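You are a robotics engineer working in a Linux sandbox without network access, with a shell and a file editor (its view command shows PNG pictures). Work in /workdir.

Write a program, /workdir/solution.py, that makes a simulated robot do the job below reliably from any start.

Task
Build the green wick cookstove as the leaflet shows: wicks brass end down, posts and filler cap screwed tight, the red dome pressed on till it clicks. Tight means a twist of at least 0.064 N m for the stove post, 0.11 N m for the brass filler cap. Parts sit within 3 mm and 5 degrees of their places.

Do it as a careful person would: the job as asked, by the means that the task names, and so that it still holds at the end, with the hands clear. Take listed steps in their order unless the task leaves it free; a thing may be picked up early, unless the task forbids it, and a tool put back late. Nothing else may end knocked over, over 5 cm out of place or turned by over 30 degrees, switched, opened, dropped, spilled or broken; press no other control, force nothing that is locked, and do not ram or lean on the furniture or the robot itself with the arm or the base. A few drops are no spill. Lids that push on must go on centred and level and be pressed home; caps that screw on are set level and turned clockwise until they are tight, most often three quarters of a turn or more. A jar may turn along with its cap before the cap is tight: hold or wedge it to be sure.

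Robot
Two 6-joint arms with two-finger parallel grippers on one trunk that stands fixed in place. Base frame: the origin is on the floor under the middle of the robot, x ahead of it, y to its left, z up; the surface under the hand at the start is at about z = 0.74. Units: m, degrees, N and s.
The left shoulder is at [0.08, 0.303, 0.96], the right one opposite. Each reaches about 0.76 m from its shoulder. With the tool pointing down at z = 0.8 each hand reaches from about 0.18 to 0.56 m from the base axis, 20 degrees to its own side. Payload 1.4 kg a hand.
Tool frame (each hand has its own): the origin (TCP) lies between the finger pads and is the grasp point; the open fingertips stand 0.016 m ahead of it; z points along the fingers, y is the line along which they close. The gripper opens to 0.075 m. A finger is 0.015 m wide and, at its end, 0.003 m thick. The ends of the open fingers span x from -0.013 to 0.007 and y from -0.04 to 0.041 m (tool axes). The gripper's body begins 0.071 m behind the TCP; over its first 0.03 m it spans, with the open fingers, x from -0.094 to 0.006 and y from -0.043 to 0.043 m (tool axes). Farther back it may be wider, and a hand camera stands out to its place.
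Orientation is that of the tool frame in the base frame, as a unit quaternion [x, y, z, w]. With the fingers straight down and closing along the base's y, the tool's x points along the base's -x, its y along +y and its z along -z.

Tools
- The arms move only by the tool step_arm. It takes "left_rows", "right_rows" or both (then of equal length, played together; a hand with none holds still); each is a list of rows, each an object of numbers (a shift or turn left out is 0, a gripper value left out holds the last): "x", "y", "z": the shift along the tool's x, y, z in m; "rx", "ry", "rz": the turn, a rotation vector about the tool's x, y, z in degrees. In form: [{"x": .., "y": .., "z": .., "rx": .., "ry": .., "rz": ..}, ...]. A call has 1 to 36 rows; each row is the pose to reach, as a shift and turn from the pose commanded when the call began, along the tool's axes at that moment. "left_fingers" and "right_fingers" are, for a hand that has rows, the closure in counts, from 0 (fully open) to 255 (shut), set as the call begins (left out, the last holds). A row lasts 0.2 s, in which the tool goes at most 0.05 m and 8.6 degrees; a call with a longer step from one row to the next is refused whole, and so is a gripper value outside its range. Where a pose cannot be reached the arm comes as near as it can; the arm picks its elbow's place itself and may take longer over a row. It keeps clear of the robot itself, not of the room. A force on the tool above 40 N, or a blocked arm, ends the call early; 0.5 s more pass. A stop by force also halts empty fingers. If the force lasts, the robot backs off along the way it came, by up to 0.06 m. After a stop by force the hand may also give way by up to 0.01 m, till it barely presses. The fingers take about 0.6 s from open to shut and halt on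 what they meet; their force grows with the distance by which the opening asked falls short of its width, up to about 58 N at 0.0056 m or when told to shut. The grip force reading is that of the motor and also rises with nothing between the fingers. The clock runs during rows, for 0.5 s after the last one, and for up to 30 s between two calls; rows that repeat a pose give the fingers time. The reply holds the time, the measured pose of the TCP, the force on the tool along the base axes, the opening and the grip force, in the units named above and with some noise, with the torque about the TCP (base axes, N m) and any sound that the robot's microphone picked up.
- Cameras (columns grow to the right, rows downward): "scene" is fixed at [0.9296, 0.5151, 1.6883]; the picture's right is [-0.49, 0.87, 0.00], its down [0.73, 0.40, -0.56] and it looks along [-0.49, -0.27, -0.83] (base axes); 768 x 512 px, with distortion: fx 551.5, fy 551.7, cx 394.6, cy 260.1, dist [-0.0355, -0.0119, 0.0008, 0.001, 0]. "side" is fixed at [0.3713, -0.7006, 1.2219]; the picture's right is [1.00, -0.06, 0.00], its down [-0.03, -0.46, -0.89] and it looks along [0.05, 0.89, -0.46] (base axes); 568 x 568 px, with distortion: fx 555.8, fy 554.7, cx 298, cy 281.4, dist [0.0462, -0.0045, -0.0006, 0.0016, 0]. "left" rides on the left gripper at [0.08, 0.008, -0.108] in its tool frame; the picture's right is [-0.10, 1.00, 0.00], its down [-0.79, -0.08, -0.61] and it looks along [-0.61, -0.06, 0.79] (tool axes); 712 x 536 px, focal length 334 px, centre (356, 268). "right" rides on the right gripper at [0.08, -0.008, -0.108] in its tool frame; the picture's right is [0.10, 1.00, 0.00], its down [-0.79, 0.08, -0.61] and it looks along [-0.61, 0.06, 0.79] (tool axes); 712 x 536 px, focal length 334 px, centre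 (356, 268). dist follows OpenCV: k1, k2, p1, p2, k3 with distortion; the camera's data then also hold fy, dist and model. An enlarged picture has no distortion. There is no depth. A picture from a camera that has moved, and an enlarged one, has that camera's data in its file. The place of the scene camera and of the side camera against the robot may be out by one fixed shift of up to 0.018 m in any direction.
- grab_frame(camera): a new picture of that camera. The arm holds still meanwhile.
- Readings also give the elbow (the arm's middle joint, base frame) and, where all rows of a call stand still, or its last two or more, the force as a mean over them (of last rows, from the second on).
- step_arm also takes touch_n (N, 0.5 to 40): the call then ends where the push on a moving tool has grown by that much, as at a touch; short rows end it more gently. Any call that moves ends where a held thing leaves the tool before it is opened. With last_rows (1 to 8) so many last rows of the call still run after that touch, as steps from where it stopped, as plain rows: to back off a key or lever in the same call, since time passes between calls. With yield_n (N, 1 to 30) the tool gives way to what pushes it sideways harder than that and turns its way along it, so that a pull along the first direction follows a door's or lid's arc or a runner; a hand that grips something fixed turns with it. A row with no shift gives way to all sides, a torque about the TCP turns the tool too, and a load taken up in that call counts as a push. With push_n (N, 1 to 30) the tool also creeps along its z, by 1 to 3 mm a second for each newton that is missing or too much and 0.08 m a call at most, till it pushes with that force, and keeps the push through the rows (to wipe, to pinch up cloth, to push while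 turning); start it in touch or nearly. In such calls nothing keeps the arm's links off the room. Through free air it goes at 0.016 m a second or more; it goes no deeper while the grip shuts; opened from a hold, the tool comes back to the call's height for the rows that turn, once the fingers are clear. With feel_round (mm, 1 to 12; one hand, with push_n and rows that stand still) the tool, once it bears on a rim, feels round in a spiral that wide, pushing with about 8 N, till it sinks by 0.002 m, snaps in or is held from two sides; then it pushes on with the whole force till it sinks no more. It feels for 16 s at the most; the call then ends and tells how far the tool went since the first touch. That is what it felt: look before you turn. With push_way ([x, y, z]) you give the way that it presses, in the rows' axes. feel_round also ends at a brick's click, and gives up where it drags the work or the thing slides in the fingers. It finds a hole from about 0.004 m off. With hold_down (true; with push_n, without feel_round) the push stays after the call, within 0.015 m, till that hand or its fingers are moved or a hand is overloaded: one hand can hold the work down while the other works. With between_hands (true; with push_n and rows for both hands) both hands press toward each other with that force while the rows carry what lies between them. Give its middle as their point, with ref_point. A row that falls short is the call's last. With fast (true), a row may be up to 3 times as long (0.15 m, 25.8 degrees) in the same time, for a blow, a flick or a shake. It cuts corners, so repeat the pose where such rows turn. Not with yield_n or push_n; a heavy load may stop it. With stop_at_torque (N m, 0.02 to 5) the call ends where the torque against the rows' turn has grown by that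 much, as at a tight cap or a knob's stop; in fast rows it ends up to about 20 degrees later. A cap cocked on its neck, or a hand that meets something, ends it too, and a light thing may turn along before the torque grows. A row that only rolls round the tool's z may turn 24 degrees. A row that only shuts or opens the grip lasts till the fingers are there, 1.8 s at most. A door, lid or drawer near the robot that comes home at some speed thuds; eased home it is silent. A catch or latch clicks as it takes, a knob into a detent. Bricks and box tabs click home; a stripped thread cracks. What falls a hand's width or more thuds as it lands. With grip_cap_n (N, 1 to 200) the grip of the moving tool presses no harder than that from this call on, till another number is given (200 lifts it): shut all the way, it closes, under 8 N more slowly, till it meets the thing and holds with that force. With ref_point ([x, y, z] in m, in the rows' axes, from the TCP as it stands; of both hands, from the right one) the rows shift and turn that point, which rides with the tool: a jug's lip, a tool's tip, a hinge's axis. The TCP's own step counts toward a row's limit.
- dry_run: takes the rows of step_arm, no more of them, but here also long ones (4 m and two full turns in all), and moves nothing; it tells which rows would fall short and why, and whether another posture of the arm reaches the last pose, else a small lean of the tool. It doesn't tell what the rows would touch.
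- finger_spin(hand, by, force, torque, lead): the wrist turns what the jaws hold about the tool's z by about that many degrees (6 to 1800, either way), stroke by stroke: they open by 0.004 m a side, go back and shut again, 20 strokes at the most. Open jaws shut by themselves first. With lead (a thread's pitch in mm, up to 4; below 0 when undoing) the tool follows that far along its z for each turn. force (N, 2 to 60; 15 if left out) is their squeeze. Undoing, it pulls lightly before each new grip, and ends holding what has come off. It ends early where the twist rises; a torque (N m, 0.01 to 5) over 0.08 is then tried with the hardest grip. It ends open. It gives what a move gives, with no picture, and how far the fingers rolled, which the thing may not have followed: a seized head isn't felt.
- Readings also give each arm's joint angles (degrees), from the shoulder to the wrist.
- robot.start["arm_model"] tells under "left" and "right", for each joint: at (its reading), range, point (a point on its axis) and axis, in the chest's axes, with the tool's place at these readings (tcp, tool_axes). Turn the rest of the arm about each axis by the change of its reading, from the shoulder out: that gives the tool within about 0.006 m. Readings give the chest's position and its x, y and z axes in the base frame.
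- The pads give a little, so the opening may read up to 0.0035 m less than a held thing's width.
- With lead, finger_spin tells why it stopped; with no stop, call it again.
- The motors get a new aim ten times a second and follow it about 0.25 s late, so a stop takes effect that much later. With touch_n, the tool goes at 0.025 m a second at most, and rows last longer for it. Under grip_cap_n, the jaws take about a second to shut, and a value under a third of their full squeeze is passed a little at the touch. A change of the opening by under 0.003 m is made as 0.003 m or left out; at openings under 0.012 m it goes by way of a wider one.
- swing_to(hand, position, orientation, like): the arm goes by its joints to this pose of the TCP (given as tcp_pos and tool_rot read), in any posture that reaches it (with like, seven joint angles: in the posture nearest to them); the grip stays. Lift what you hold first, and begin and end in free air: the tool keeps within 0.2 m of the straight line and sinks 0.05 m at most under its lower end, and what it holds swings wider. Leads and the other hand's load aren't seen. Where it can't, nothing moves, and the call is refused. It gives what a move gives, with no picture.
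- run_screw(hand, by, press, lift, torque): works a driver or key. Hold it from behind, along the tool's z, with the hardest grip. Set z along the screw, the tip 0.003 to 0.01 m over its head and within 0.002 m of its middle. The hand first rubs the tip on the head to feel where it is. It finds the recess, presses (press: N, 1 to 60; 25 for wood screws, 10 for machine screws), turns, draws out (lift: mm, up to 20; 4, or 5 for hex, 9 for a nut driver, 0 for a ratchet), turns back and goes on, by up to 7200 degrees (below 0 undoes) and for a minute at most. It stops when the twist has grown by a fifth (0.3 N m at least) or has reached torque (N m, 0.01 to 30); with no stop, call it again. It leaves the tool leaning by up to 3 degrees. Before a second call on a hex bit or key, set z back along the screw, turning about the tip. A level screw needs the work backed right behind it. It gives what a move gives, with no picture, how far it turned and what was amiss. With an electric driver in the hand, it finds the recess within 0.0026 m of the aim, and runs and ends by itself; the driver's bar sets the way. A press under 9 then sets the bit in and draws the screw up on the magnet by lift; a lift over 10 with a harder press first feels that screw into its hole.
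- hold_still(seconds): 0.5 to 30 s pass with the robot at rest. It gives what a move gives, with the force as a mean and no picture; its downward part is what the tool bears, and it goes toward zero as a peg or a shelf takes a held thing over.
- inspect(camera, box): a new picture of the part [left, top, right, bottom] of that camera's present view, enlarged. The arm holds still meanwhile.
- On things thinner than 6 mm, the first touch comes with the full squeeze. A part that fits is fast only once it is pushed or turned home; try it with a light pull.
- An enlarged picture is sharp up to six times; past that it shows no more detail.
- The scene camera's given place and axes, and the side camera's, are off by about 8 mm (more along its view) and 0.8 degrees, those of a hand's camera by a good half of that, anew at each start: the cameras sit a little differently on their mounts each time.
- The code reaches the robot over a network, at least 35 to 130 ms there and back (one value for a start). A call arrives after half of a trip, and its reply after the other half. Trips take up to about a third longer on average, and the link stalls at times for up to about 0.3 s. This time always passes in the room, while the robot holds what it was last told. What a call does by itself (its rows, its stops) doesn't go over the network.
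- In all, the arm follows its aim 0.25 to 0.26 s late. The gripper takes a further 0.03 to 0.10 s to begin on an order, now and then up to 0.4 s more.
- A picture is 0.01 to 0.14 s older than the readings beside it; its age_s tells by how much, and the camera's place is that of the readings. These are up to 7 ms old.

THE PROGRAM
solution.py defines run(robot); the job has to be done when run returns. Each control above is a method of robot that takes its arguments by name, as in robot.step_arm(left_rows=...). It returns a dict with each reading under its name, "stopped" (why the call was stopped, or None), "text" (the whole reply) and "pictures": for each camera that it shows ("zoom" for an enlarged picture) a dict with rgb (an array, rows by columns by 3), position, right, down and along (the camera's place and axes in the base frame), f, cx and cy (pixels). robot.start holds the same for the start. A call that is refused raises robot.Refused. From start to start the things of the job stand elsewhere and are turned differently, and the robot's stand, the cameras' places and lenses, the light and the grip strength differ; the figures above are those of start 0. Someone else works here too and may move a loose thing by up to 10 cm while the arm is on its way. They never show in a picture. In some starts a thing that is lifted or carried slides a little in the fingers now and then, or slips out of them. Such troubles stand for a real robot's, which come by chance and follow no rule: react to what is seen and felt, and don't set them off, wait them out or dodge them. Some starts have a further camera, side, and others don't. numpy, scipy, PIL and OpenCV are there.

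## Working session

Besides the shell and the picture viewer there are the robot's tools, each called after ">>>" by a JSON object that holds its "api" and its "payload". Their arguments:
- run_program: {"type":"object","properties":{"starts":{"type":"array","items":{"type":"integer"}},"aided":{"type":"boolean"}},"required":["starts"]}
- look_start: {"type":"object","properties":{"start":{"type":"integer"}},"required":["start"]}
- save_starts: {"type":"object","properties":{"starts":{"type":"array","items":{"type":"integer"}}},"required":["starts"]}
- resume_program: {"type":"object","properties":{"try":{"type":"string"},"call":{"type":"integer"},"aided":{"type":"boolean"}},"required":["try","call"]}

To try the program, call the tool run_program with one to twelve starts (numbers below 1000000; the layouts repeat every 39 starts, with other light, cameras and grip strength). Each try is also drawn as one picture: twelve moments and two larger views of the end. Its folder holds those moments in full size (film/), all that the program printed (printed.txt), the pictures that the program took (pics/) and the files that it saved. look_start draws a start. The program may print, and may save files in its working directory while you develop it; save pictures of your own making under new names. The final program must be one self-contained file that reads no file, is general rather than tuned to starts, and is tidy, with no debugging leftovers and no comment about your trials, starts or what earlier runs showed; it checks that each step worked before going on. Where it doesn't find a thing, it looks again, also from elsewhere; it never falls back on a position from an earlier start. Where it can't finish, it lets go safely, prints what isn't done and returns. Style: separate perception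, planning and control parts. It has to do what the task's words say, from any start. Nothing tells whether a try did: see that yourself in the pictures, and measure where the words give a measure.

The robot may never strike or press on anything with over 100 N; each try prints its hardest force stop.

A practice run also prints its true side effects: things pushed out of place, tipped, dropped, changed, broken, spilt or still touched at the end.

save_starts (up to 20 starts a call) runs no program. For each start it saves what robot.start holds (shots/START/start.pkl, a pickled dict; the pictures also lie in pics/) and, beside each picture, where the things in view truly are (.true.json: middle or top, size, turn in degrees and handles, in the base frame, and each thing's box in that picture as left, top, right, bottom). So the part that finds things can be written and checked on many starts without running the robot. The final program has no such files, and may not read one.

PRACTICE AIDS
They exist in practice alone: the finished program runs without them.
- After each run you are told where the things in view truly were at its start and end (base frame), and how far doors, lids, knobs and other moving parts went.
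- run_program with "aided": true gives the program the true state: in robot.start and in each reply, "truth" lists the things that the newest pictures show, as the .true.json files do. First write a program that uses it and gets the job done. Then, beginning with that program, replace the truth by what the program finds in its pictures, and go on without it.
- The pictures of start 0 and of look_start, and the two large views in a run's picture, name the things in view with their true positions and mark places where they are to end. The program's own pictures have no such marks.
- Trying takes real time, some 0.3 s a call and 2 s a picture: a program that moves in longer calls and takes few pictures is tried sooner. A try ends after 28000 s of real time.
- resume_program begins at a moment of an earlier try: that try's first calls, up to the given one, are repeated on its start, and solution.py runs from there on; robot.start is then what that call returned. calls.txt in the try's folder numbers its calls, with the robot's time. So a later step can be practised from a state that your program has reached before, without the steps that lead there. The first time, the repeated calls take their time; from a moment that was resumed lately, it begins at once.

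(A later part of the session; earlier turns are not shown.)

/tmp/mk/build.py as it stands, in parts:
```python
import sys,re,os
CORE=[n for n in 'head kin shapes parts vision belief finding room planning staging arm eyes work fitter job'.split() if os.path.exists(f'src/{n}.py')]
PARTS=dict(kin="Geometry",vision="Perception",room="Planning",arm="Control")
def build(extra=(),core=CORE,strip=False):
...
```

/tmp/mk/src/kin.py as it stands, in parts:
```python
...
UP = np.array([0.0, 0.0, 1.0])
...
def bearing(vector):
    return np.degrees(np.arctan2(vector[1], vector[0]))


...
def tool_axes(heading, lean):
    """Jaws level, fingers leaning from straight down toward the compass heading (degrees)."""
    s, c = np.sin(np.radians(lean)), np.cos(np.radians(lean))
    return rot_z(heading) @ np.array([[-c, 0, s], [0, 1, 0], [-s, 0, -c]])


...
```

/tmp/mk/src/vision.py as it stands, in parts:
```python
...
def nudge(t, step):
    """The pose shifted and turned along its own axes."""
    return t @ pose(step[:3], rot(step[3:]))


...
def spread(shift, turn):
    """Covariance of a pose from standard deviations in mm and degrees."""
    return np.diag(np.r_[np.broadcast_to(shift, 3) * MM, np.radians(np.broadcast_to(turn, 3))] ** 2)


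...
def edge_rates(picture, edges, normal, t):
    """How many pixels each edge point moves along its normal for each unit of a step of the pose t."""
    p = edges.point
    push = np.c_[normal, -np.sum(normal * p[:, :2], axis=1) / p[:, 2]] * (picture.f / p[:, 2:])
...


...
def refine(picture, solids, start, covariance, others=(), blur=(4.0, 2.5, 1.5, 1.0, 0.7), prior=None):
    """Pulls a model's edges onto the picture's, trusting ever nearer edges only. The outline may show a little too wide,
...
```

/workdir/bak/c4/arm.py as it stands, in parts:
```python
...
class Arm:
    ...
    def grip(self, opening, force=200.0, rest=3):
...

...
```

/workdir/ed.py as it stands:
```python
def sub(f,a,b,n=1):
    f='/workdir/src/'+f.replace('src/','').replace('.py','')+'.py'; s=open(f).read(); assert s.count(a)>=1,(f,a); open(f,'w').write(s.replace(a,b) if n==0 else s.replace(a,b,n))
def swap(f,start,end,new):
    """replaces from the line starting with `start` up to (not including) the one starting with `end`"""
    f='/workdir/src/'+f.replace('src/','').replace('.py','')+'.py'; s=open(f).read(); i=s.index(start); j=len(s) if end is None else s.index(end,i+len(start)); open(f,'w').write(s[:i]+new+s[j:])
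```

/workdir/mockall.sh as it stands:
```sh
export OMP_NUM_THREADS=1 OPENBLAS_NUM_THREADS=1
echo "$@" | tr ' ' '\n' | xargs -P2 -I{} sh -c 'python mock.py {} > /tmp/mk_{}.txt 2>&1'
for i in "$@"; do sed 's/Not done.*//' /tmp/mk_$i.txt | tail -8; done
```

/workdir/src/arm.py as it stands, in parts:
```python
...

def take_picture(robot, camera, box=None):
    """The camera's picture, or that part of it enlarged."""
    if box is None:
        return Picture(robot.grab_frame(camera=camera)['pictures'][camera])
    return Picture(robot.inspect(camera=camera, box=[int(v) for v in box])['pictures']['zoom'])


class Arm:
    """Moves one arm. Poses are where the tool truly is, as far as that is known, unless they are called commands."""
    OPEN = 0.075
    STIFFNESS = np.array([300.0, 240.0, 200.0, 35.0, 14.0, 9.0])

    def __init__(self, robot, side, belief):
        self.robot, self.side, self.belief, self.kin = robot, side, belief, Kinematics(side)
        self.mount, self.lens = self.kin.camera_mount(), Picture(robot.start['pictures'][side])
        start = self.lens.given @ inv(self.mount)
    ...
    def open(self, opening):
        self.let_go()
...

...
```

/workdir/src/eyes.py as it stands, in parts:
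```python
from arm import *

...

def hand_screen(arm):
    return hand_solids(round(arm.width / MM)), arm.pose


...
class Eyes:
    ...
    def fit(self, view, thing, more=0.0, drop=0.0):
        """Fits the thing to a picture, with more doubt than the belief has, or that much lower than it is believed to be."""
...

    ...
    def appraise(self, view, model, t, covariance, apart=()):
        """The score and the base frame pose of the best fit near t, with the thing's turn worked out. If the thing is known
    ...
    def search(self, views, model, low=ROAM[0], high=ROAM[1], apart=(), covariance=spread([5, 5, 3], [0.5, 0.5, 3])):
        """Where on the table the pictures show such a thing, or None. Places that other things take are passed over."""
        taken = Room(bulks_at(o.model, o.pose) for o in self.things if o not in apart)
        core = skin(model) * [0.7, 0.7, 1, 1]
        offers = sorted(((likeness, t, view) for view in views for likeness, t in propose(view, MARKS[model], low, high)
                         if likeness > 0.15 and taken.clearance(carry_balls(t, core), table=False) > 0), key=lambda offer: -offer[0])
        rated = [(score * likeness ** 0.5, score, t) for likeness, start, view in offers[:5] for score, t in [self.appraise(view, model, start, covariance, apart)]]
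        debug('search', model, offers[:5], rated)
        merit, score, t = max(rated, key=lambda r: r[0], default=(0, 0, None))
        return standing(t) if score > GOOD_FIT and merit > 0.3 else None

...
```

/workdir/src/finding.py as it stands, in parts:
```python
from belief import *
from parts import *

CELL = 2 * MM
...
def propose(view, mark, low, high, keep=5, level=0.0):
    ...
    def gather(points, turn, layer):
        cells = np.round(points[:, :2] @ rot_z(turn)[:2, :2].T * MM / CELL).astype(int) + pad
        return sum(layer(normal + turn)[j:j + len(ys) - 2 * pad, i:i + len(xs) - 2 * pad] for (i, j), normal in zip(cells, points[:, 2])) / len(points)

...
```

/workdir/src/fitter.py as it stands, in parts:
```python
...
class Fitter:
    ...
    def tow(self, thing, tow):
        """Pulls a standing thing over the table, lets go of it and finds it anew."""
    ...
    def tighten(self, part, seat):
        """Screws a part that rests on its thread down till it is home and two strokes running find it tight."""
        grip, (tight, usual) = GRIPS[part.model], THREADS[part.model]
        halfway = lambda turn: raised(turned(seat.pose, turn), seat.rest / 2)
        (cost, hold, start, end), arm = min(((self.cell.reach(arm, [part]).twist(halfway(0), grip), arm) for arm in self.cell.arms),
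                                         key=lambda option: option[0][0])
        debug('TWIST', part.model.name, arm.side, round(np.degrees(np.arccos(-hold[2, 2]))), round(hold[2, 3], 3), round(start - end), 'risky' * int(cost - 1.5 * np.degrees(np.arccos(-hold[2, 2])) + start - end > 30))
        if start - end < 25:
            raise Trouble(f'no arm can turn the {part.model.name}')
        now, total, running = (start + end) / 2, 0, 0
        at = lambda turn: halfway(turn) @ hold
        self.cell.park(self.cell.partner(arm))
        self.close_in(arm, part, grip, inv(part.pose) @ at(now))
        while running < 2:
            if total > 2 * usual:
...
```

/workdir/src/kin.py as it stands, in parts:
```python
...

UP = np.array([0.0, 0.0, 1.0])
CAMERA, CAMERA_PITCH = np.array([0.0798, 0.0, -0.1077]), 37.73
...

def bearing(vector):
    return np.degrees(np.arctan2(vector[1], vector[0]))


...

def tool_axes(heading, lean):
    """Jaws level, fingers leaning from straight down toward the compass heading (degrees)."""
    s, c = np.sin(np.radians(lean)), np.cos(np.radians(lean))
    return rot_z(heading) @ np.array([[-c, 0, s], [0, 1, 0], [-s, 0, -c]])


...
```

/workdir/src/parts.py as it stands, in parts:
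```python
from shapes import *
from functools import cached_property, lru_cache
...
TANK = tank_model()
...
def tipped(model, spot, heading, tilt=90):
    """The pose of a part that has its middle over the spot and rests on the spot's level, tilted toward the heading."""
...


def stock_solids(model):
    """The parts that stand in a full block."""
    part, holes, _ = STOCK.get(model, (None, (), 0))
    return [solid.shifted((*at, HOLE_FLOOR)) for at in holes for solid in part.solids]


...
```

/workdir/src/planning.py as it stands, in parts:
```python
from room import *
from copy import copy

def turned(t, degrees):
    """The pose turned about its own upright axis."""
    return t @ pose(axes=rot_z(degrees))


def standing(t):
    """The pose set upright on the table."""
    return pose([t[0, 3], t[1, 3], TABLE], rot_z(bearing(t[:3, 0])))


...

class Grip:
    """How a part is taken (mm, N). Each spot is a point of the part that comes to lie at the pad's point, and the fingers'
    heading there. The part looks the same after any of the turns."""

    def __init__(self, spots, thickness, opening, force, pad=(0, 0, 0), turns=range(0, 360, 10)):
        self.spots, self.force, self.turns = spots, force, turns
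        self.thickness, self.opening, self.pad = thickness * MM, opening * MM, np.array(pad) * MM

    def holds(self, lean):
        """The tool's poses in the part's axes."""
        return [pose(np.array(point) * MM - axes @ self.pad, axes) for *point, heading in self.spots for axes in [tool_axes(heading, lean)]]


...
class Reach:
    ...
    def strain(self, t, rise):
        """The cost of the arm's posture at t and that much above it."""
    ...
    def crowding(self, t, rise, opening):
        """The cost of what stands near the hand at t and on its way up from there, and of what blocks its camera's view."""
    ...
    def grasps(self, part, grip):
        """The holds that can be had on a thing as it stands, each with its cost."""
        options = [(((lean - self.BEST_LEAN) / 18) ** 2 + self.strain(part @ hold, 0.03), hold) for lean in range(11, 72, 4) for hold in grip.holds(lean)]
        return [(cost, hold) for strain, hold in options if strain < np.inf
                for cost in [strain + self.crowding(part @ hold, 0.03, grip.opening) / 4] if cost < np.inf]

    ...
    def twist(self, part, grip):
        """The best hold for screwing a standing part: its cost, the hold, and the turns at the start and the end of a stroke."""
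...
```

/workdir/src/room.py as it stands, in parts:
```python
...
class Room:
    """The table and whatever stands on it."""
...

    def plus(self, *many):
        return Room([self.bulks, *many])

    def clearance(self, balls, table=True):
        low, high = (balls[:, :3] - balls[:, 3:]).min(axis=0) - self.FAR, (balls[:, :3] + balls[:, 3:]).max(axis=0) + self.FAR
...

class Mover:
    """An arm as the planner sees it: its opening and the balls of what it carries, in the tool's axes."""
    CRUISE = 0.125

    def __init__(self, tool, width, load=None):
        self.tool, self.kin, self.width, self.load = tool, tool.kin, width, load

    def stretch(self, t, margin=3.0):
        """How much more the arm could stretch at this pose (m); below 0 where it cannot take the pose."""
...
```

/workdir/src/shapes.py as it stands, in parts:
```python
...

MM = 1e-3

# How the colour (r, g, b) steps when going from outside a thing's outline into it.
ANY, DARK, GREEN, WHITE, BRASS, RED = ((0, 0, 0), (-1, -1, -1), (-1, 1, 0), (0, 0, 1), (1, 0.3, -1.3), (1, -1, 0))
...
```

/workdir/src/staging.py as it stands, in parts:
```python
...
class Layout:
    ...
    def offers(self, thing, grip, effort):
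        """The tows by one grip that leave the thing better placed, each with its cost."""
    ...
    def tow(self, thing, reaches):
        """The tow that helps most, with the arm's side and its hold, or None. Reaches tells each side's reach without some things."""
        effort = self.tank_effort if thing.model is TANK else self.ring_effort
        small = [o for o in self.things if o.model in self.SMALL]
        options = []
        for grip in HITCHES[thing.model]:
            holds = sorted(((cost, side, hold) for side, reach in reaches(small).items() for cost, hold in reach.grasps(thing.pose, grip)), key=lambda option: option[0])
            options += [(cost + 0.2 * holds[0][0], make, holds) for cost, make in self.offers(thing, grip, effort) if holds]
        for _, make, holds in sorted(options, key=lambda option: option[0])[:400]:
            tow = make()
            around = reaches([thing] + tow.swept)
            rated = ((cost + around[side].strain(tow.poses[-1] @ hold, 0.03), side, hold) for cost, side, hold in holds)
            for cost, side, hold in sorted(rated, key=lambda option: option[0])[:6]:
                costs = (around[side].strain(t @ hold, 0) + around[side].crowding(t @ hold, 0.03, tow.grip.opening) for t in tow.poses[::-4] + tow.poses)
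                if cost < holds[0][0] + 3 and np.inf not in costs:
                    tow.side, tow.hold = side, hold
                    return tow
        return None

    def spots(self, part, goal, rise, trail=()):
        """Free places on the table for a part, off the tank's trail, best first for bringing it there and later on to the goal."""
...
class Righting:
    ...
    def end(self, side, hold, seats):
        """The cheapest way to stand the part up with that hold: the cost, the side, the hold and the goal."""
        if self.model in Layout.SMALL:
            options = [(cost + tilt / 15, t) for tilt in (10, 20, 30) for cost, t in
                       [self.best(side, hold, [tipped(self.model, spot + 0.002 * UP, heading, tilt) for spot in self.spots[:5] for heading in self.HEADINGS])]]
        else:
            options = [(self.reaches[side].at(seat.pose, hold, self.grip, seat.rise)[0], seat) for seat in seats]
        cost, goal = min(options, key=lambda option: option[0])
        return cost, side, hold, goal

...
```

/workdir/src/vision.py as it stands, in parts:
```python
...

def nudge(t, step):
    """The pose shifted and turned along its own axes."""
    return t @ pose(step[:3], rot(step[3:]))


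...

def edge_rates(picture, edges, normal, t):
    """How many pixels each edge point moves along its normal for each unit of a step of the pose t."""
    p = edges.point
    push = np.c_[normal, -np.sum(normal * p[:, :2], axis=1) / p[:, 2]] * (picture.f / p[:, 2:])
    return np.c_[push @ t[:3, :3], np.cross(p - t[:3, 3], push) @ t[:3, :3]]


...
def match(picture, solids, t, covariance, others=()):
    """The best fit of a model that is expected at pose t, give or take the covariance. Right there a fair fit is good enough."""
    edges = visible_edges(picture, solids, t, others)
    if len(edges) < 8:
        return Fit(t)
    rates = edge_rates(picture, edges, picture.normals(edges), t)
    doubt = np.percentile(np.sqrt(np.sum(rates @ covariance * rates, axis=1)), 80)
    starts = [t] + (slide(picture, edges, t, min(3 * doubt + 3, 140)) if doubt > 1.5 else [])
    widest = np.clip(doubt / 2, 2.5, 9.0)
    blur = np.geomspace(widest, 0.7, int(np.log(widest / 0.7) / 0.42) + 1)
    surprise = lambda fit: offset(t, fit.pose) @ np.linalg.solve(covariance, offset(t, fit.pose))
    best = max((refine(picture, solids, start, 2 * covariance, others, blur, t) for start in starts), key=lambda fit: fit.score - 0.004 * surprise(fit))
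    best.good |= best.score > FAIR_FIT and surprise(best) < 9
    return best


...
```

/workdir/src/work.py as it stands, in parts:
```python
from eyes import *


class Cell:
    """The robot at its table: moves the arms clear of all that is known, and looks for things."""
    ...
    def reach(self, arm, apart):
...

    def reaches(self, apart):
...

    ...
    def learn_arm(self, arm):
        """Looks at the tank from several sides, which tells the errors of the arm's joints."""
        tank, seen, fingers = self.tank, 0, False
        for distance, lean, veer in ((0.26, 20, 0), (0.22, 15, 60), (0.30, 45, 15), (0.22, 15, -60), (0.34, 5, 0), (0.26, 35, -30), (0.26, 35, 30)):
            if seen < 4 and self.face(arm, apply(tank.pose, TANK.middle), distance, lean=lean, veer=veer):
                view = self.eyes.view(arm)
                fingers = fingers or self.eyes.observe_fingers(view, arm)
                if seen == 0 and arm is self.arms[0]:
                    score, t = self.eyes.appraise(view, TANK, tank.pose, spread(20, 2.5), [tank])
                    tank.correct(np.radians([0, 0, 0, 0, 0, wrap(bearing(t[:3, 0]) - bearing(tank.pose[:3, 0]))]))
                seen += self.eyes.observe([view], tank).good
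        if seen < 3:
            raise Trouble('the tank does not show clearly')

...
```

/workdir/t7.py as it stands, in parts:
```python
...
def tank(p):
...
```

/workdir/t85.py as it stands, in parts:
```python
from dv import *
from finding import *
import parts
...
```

```bash
cd /workdir && cp -r src bak/src_1520 && python - <<'E'
from ed import *
import re
def cut(mod,a,b=None):
    s=open(f'src/{mod}.py').read(); i=s.index(a); j=s.index(b,i) if b else len(s)
    open(f'src/{mod}.py','w').write((s[:i]+s[j:]).rstrip('\n')+'\n'); return s[i:j].rstrip('\n')+'\n\n\n'
def before(mod,a,text): sub(mod,a,text+a)
# pose helpers go to the geometry part
helpers=cut('vision','def nudge(','def edge_rates(')
tn=cut('planning','def turned(','def standing(')
st=cut('planning','def standing(','class Grip:')
before('kin','def bearing(',tn)
before('kin','def tool_axes(',helpers)
sub('shapes',"MM = 1e-3\n\n","")
sub('kin',"UP = np.array","MM = 1e-3\nUP = np.array")
before('parts','def stock_solids(',st)
mover=cut('room','class Mover:')
open('src/routes.py','w').write('from eyes import *\n\n\n'+mover.rstrip('\n')+'\n')
sub('room','from finding import *','from parts import *')
sub('room','''    def plus(self, *many):
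        return Room([self.bulks, *many])

''','')
sub('vision','from shapes import *','from room import *')
sub('finding','from parts import *\n','')
sub('eyes','from arm import *','from finding import *')
sub('planning','from room import *','from routes import *')
sub('work','from eyes import *','from arm import *')
before('eyes','def hand_screen(',cut('arm','def take_picture(','class Arm:'))
sub('work',"score, t = self.eyes.appraise(view, TANK, tank.pose, spread(20, 2.5), [tank])","t = self.eyes.appraise(view, TANK, tank.pose, spread(20, 2.5), [tank])[1]")
sub('fitter',"""        (cost, hold, start, end), arm = min(((self.cell.reach(arm, [part]).twist(halfway(0), grip), arm) for arm in self.cell.arms),
                                         key=lambda option: option[0][0])""","""        (_, hold, start, end), arm = min(((self.cell.reach(arm, [part]).twist(halfway(0), grip), arm) for arm in self.cell.arms),
                                         key=lambda option: option[0][0])""")
sub('fitter',"int(cost - 1.5","int(_ - 1.5")
sub('vision',"""    best = max((refine(picture, solids, start, 2 * covariance, others, blur, t) for start in starts), key=lambda fit: fit.score - 0.004 * surprise(fit))""",
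"""    fits = [refine(picture, solids, start, 2 * covariance, others, blur, t) for start in starts]
    best = max(fits, key=lambda fit: fit.score - 0.004 * surprise(fit))""")
sub('finding',"""        return sum(layer(normal + turn)[j:j + len(ys) - 2 * pad, i:i + len(xs) - 2 * pad] for (i, j), normal in zip(cells, points[:, 2])) / len(points)""",
"""        rows, columns = len(ys) - 2 * pad, len(xs) - 2 * pad
        return sum(layer(normal + turn)[j:j + rows, i:i + columns] for (i, j), normal in zip(cells, points[:, 2])) / len(points)""")
sub('planning',"""        options = [(((lean - self.BEST_LEAN) / 18) ** 2 + self.strain(part @ hold, 0.03), hold) for lean in range(11, 72, 4) for hold in grip.holds(lean)]""",
"""        options = [(((lean - self.BEST_LEAN) / 18) ** 2 + self.strain(part @ hold, 0.03), hold)
                   for lean in range(11, 72, 4) for hold in grip.holds(lean)]""")
sub('staging',"""            holds = sorted(((cost, side, hold) for side, reach in reaches(small).items() for cost, hold in reach.grasps(thing.pose, grip)), key=lambda option: option[0])""",
"""            holds = [(cost, side, hold) for side, reach in reaches(small).items() for cost, hold in reach.grasps(thing.pose, grip)]
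            holds.sort(key=lambda option: option[0])""")
sub('staging',"""                costs = (around[side].strain(t @ hold, 0) + around[side].crowding(t @ hold, 0.03, tow.grip.opening) for t in tow.poses[::-4] + tow.poses)""",
"""                costs = (around[side].strain(t @ hold, 0) + around[side].crowding(t @ hold, 0.03, tow.grip.opening)
                         for t in tow.poses[::-4] + tow.poses)""")
sub('staging',"""            options = [(cost + tilt / 15, t) for tilt in (10, 20, 30) for cost, t in
                       [self.best(side, hold, [tipped(self.model, spot + 0.002 * UP, heading, tilt) for spot in self.spots[:5] for heading in self.HEADINGS])]]""",
"""            places = lambda tilt: [tipped(self.model, spot + 0.002 * UP, way, tilt) for spot in self.spots[:5] for way in self.HEADINGS]
            options = [(cost + tilt / 15, t) for tilt in (10, 20, 30) for cost, t in [self.best(side, hold, places(tilt))]]""")
sub('eyes',"""        rated = [(score * likeness ** 0.5, score, t) for likeness, start, view in offers[:5] for score, t in [self.appraise(view, model, start, covariance, apart)]]""",
"""        rated = [(score * likeness ** 0.5, score, t) for likeness, start, view in offers[:5]
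                 for score, t in [self.appraise(view, model, start, covariance, apart)]]""")
s=open('build.py').read().replace("'head kin shapes parts vision belief finding room planning staging arm eyes work fitter job'","'head kin shapes parts room vision belief finding eyes routes planning staging arm work fitter job'").replace('room="Planning"','routes="Planning"')
open('build.py','w').write(s)
E
python lint.py; export OMP_NUM_THREADS=1 OPENBLAS_NUM_THREADS=1; sh mockall.sh 230 211 | cut -c1-330
```

```text
unused in edges {'eye'}
unused in hides {'eye'}
unused in ring_effort {'turns'}
2675 lines; >140: 16 >150: 0
[]
230 (35) done 18 tank 480 31 -147 in 93 tow t27  stage s lean spL20/L20 doR20 caL24 wi24 iL20 oL36 poR44/R24/R16 shL32 riR24 twist 39/120 14/120 29/120 14/120 calls 684 pics 237 1005s cpu 42
211 (16) done 18 tank 521 55 -77 in 82 tow t27p27p19  stage sdcp lean spL24/L24 doR20/R32 caL16/L24 wi28 iL24 oL44 poR20/L36/R36/R20 shL36 riR32 twist 39/120 44/90 14/120 19/120 calls 798 pics 276 1168s cpu 54
```

```bash
cd /workdir && python build.py devrec exp0
```

```text
2829 solution.py
```

>>> {"api": "run_program", "payload": {"starts": [230,211]}}

```text
start 230: the program ran to its end; ended at 1428 s after 1076 calls; force stops 0; side effects: none; picture: runs/041_start230/film.png
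truly, at the start (base frame, m): green stove tank middle [0.603, 0.007, 0.792], turned -85.0 degrees; stove wick middle [0.437, 0.308, 0.783], turned -101.0 degrees; stove wick middle [0.43, 0.272, 0.783], turned -101.0 degrees; stove wick middle [0.423, 0.237, 0.783], turned -101.0 degrees; stove wick middle [0.416, 0.202, 0.783], turned -101.0 degrees; stove wick middle [0.477, 0.3, 0.783], turned -101.0 degrees; stove wick middle [0.469, 0.265, 0.783], turned -101.0 degrees; stove wick middle [0.462, 0.229, 0.783], turned -101.0 degrees; stove wick middle [0.455, 0.194, 0.783], turned -101.0 degrees; inner burner sleeve middle [0.497, 0.403, 0.772], turned -69.0 degrees; outer burner sleeve middle [0.661, 0.432, 0.78], turned 84.0 degrees; green heat shield middle [0.653, 0.221, 0.787], turned 98.0 degrees; flame spreader middle [0.421, 0.089, 0.754], turned -72.0 degrees; black pot ring middle [0.679, -0.295, 0.752], turned -101.0 degrees; stove post middle [0.42, -0.201, 0.826], turned -83.0 degrees; stove post middle [0.426, -0.246, 0.826], turned -83.0 degrees
truly, at the end (base frame, m): green stove tank middle [0.475, 0.051, 0.792], turned -138.0 degrees; stove wick middle [0.459, 0.018, 0.83], turned -137.0 degrees; stove wick middle [0.511, 0.063, 0.83], turned -119.0 degrees; stove wick middle [0.508, 0.035, 0.83], turned -118.0 degrees; stove wick middle [0.487, 0.015, 0.83], turned -130.0 degrees; stove wick middle [0.441, 0.067, 0.83], turned -131.0 degrees; stove wick middle [0.463, 0.086, 0.83], turned -119.0 degrees; stove wick middle [0.492, 0.084, 0.83], turned -128.0 degrees; stove wick middle [0.44, 0.038, 0.83], turned -126.0 degrees; inner burner sleeve middle [0.475, 0.051, 0.867], turned -107.0 degrees; outer burner sleeve middle [0.476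, 0.051, 0.875], turned 42.0 degrees; green heat shield middle [0.475, 0.05, 0.882], turned 77.0 degrees; flame spreader middle [0.475, 0.052, 0.906], turned -71.0 degrees; black pot ring middle [0.476, 0.052, 0.95], turned -18.0 degrees; stove post middle [0.389, 0.033, 0.873], turned -59.0 degrees; stove post middle [0.503, 0.134, 0.873], turned -30.0 degrees

start 211: the program ran to its end; ended at 361 s after 275 calls; force stops 0; side effects: none; picture: runs/041_start211/film.png
truly, at the start (base frame, m): green stove tank middle [0.664, 0.087, 0.792], turned -89.0 degrees; stove wick middle [0.494, 0.41, 0.783], turned -88.0 degrees; stove wick middle [0.495, 0.374, 0.783], turned -88.0 degrees; stove wick middle [0.496, 0.338, 0.783], turned -88.0 degrees; stove wick middle [0.497, 0.302, 0.783], turned -88.0 degrees; stove wick middle [0.534, 0.411, 0.783], turned -88.0 degrees; stove wick middle [0.535, 0.375, 0.783], turned -88.0 degrees; stove wick middle [0.536, 0.339, 0.783], turned -88.0 degrees; stove wick middle [0.537, 0.303, 0.783], turned -88.0 degrees; inner burner sleeve middle [0.502, 0.537, 0.772], turned -122.0 degrees; outer burner sleeve middle [0.653, 0.56, 0.78], turned 23.0 degrees; green heat shield middle [0.683, 0.366, 0.787], turned 46.0 degrees; flame spreader middle [0.495, 0.144, 0.754], turned -177.0 degrees; black pot ring middle [0.696, -0.186, 0.752], turned 112.0 degrees; stove post middle [0.48, -0.17, 0.826], turned -82.0 degrees; stove post middle [0.486, -0.215, 0.826], turned -82.0 degrees
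truly, at the end (base frame, m): green stove tank middle [0.524, 0.069, 0.792], turned -159.0 degrees; stove wick middle [0.494, 0.41, 0.783], turned -88.0 degrees; stove wick middle [0.495, 0.374, 0.783], turned -88.0 degrees; stove wick middle [0.496, 0.338, 0.783], turned -88.0 degrees; stove wick middle [0.497, 0.302, 0.783], turned -88.0 degrees; stove wick middle [0.534, 0.411, 0.783], turned -88.0 degrees; stove wick middle [0.535, 0.375, 0.783], turned -88.0 degrees; stove wick middle [0.536, 0.339, 0.783], turned -88.0 degrees; stove wick middle [0.537, 0.303, 0.783], turned -88.0 degrees; inner burner sleeve middle [0.502, 0.537, 0.772], turned -122.0 degrees; outer burner sleeve middle [0.653, 0.56, 0.78], turned 23.0 degrees; green heat shield middle [0.683, 0.366, 0.787], turned 46.0 degrees; flame spreader middle [0.612, 0.268, 0.754], turned -177.0 degrees; black pot ring middle [0.696, -0.186, 0.752], turned 112.0 degrees; stove post middle [0.48, -0.17, 0.826], turned -82.0 degrees; stove post middle [0.486, -0.215, 0.826], turned -82.0 degrees
Stopped because the filler cap cannot be put down as it is held. Not done: filler cap, wick, wick, wick, wick, wick, wick, wick, wick, inner sleeve, flame spreader, outer sleeve, post, post, post, heat shield, pot ring
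```

```bash
cd /workdir && mkdir -p bak/src_1610 && cp src/*.py bak/src_1610/ && python rep.py 041 | cut -c1-260 | head -150
```

```text
== runs/041_start211 Stopped because the filler cap cannot be put down as it is held. Not done: filler cap, wick, wick, wick, wick, wick, wick, wick, wick, inner sleeve, flame spreader, outer sleeve, post, post, post, heat shield, pot ring
 [32 STAGE flame spreader [0.61 0.25]] |32 flame spreader L 0.25 20 -20 ?sprL:.01 [37 TROUBLE the flame spreader is not where it should be] [41 FOUND AGAIN flame spreader [529.76 190.12 740.  ] [0. 0. 1.] [497.34 143.63]] |41 flame spreader L 0.25 20 -10 -> 0.
 [73 STAGE flame spreader [0.61 0.27]] |73 flame spreader L 0.31 24 0 -> 0.5 0.3 0.1
 [100 STAGE red dome [ 0.55 -0.09]] |100 red dome R 0.47 20 40 -> 1.2 -0.0 0.2
 [129 STAGE filler cap [ 0.45 -0.07]] |129 filler cap R 0.4 16 30 -> 0.8 -0.0 0.2
 [166 TOW tank left [ 76. -44.] 39 [(([0.66, 0.09]), -89), (([0.51, 0.09]), -146)]] [183 FOUND AGAIN tank [513.89  98.45 740.  ] [0. 0. 1.] [513.37  89.55]] [183 TOWED [-7.99 -5.01  0.    0.    0.    5.  ] [0.51 0.1 ] -141] [183 TOW tank left [-76. -44.] 23 [(
 |248 filler cap L 1.26 24 -30 [259 TROUBLE the filler cap cannot be put down as it is held] [261 TROUBLE the filler cap cannot be put down as it is held] [263 TROUBLE the filler cap cannot be put down as it is held] [265 TROUBLE the filler cap cannot be put d
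== runs/041_start230 
 [36 STAGE flame spreader [0.59 0.34]] |36 flame spreader L 0.15 20 -30 -> 0.3 0.4 0.1
 [65 TOW tank right [ 76. -44.] 27 [(([0.6 , 0.01]), -85), (([0.48, 0.03]), -148)]] [83 FOUND AGAIN tank [476.66  47.07 740.  ] [0. 0. 1.] [479.61  36.27]] [83 TOWED [ -6.63 -14.67   0.     0.     0.     9.28] [0.48 0.05] -138] |83 red dome R 1.05 20 -10 -> 0.
 |121 filler cap L 0.76 24 -50 -> 0.3 4.2 0.1
 [154 TWIST filler cap left 39 0.02 115 ] -> 0.2 0.2 0.1 screwed 776 [0.24 0.21 0.09]2][0.04][0.22 0.25 0.26][0.19 0.18 0.32]
 |221 wick L 0.44 24 -11 -> 0.3 -0.1 0.1 |257 wick L 0.43 20 -11 -> 0.3 -0.1 0.2 |288 wick L 0.47 20 -1 -> 0.3 -0.1 0.3 |319 wick L 0.49 16 -1 -> 0.5 0.0 0.2 |354 wick L 0.46 16 -11 -> 0.1 -0.1 0.3 |387 wick L 0.3 16 -11 -> 0.3 0.1 0.3
 |414 wick L 0.32 16 -1 -> 0.2 -0.1 0.4 |444 wick L 0.24 16 -1 -> 0.5 0.1 0.3 |474 inner sleeve L 0.11 20 10 -> 0.9 0.1 0.4
 |503 flame spreader L 0.2 20 0 -> 1.0 -0.6 0.0
 |533 outer sleeve L 1.68 36 0 -> 1.1 -0.4 0.2
 [568 STAGE post [0.39 0.03]] |568 post R 0.13 20 7 -> 0.5 2.6 0.1
 |610 post L 0.11 20 -38 -> 0.2 2.3 0.1
 [652 TWIST post left 14 0.1 120 ] -> 0.1 -0.6 0.2 screwed 1104 [ 0.08 -0.56  0.23]][0.06][0.02][0.02][0.1][0.09 0.2  0.14]
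 |732 post R 0.79 28 7 [751 SLID post [ 0.    0.97  0.99 -0.63 -0.93]] -> 0.4 2.5 0.1
 [773 TWIST post right 44 0.125 120 ] -> 0.3 -0.6 0.2 screwed 1133 [ 0.33 -0.44  0.17][0.03][][0.23 0.19 0.27][0.16 0.18 0.07]
 |874 post R 0.1 20 18 -> 0.4 2.2 0.0
 [926 TWIST post left 14 0.1 120 ] -> 0.6 1.0 0.1 screwed 1103 [0.47 2.44 0.08]1][0.04][0.04][0.][0.13][0.14 0.13 0.18]
 |1005 heat shield L 1.35 32 -30 -> 0.8 -0.1 0.4
 |1039 pot ring R 1.37 28 -12 -> 0.9 -0.1 0.0
```

```bash
cd /workdir && ls runs/041_start211 | head -50; cat runs/041_start211/printed.txt | tail -20; wc -l src/*.py
```

```text
calls.txt
ck_211.pkl
ck_248.pkl
ck_32.pkl
dev.txt
film
film.png
log.pkl
pics
printed.txt
solution.py
start.pkl
Stopped because the filler cap cannot be put down as it is held. Not done: filler cap, wick, wick, wick, wick, wick, wick, wick, wick, inner sleeve, flame spreader, outer sleeve, post, post, post, heat shield, pot ring
   139 src/arm.py
   156 src/belief.py
   102 src/devrec.py
    12 src/exp0.py
    32 src/exp1.py
    10 src/exp10.py
    11 src/exp11.py
    12 src/exp12.py
    23 src/exp13.py
    48 src/exp14.py
    22 src/exp15.py
    35 src/exp16.py
    12 src/exp17.py
    21 src/exp18.py
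    17 src/exp19.py
    59 src/exp2.py
     9 src/exp20.py
    42 src/exp21.py
    24 src/exp22.py
     6 src/exp23.py
    22 src/exp24.py
     6 src/exp25.py
    30 src/exp26.py
    41 src/exp27.py
    39 src/exp3.py
    31 src/exp3a.py
    20 src/exp4.py
    23 src/exp5.py
    31 src/exp6.py
    32 src/exp7.py
    32 src/exp8.py
    17 src/exp9.py
    25 src/exp_base.py
   226 src/eyes.py
   124 src/finding.py
   451 src/fitter.py
    10 src/head.py
   131 src/job.py
   163 src/kin.py
    92 src/old_survey.py
   134 src/parts.py
   192 src/planning.py
   100 src/room.py
   113 src/routes.py
   192 src/shapes.py
   200 src/staging.py
   174 src/vision.py
   207 src/work.py
  3650 total
```

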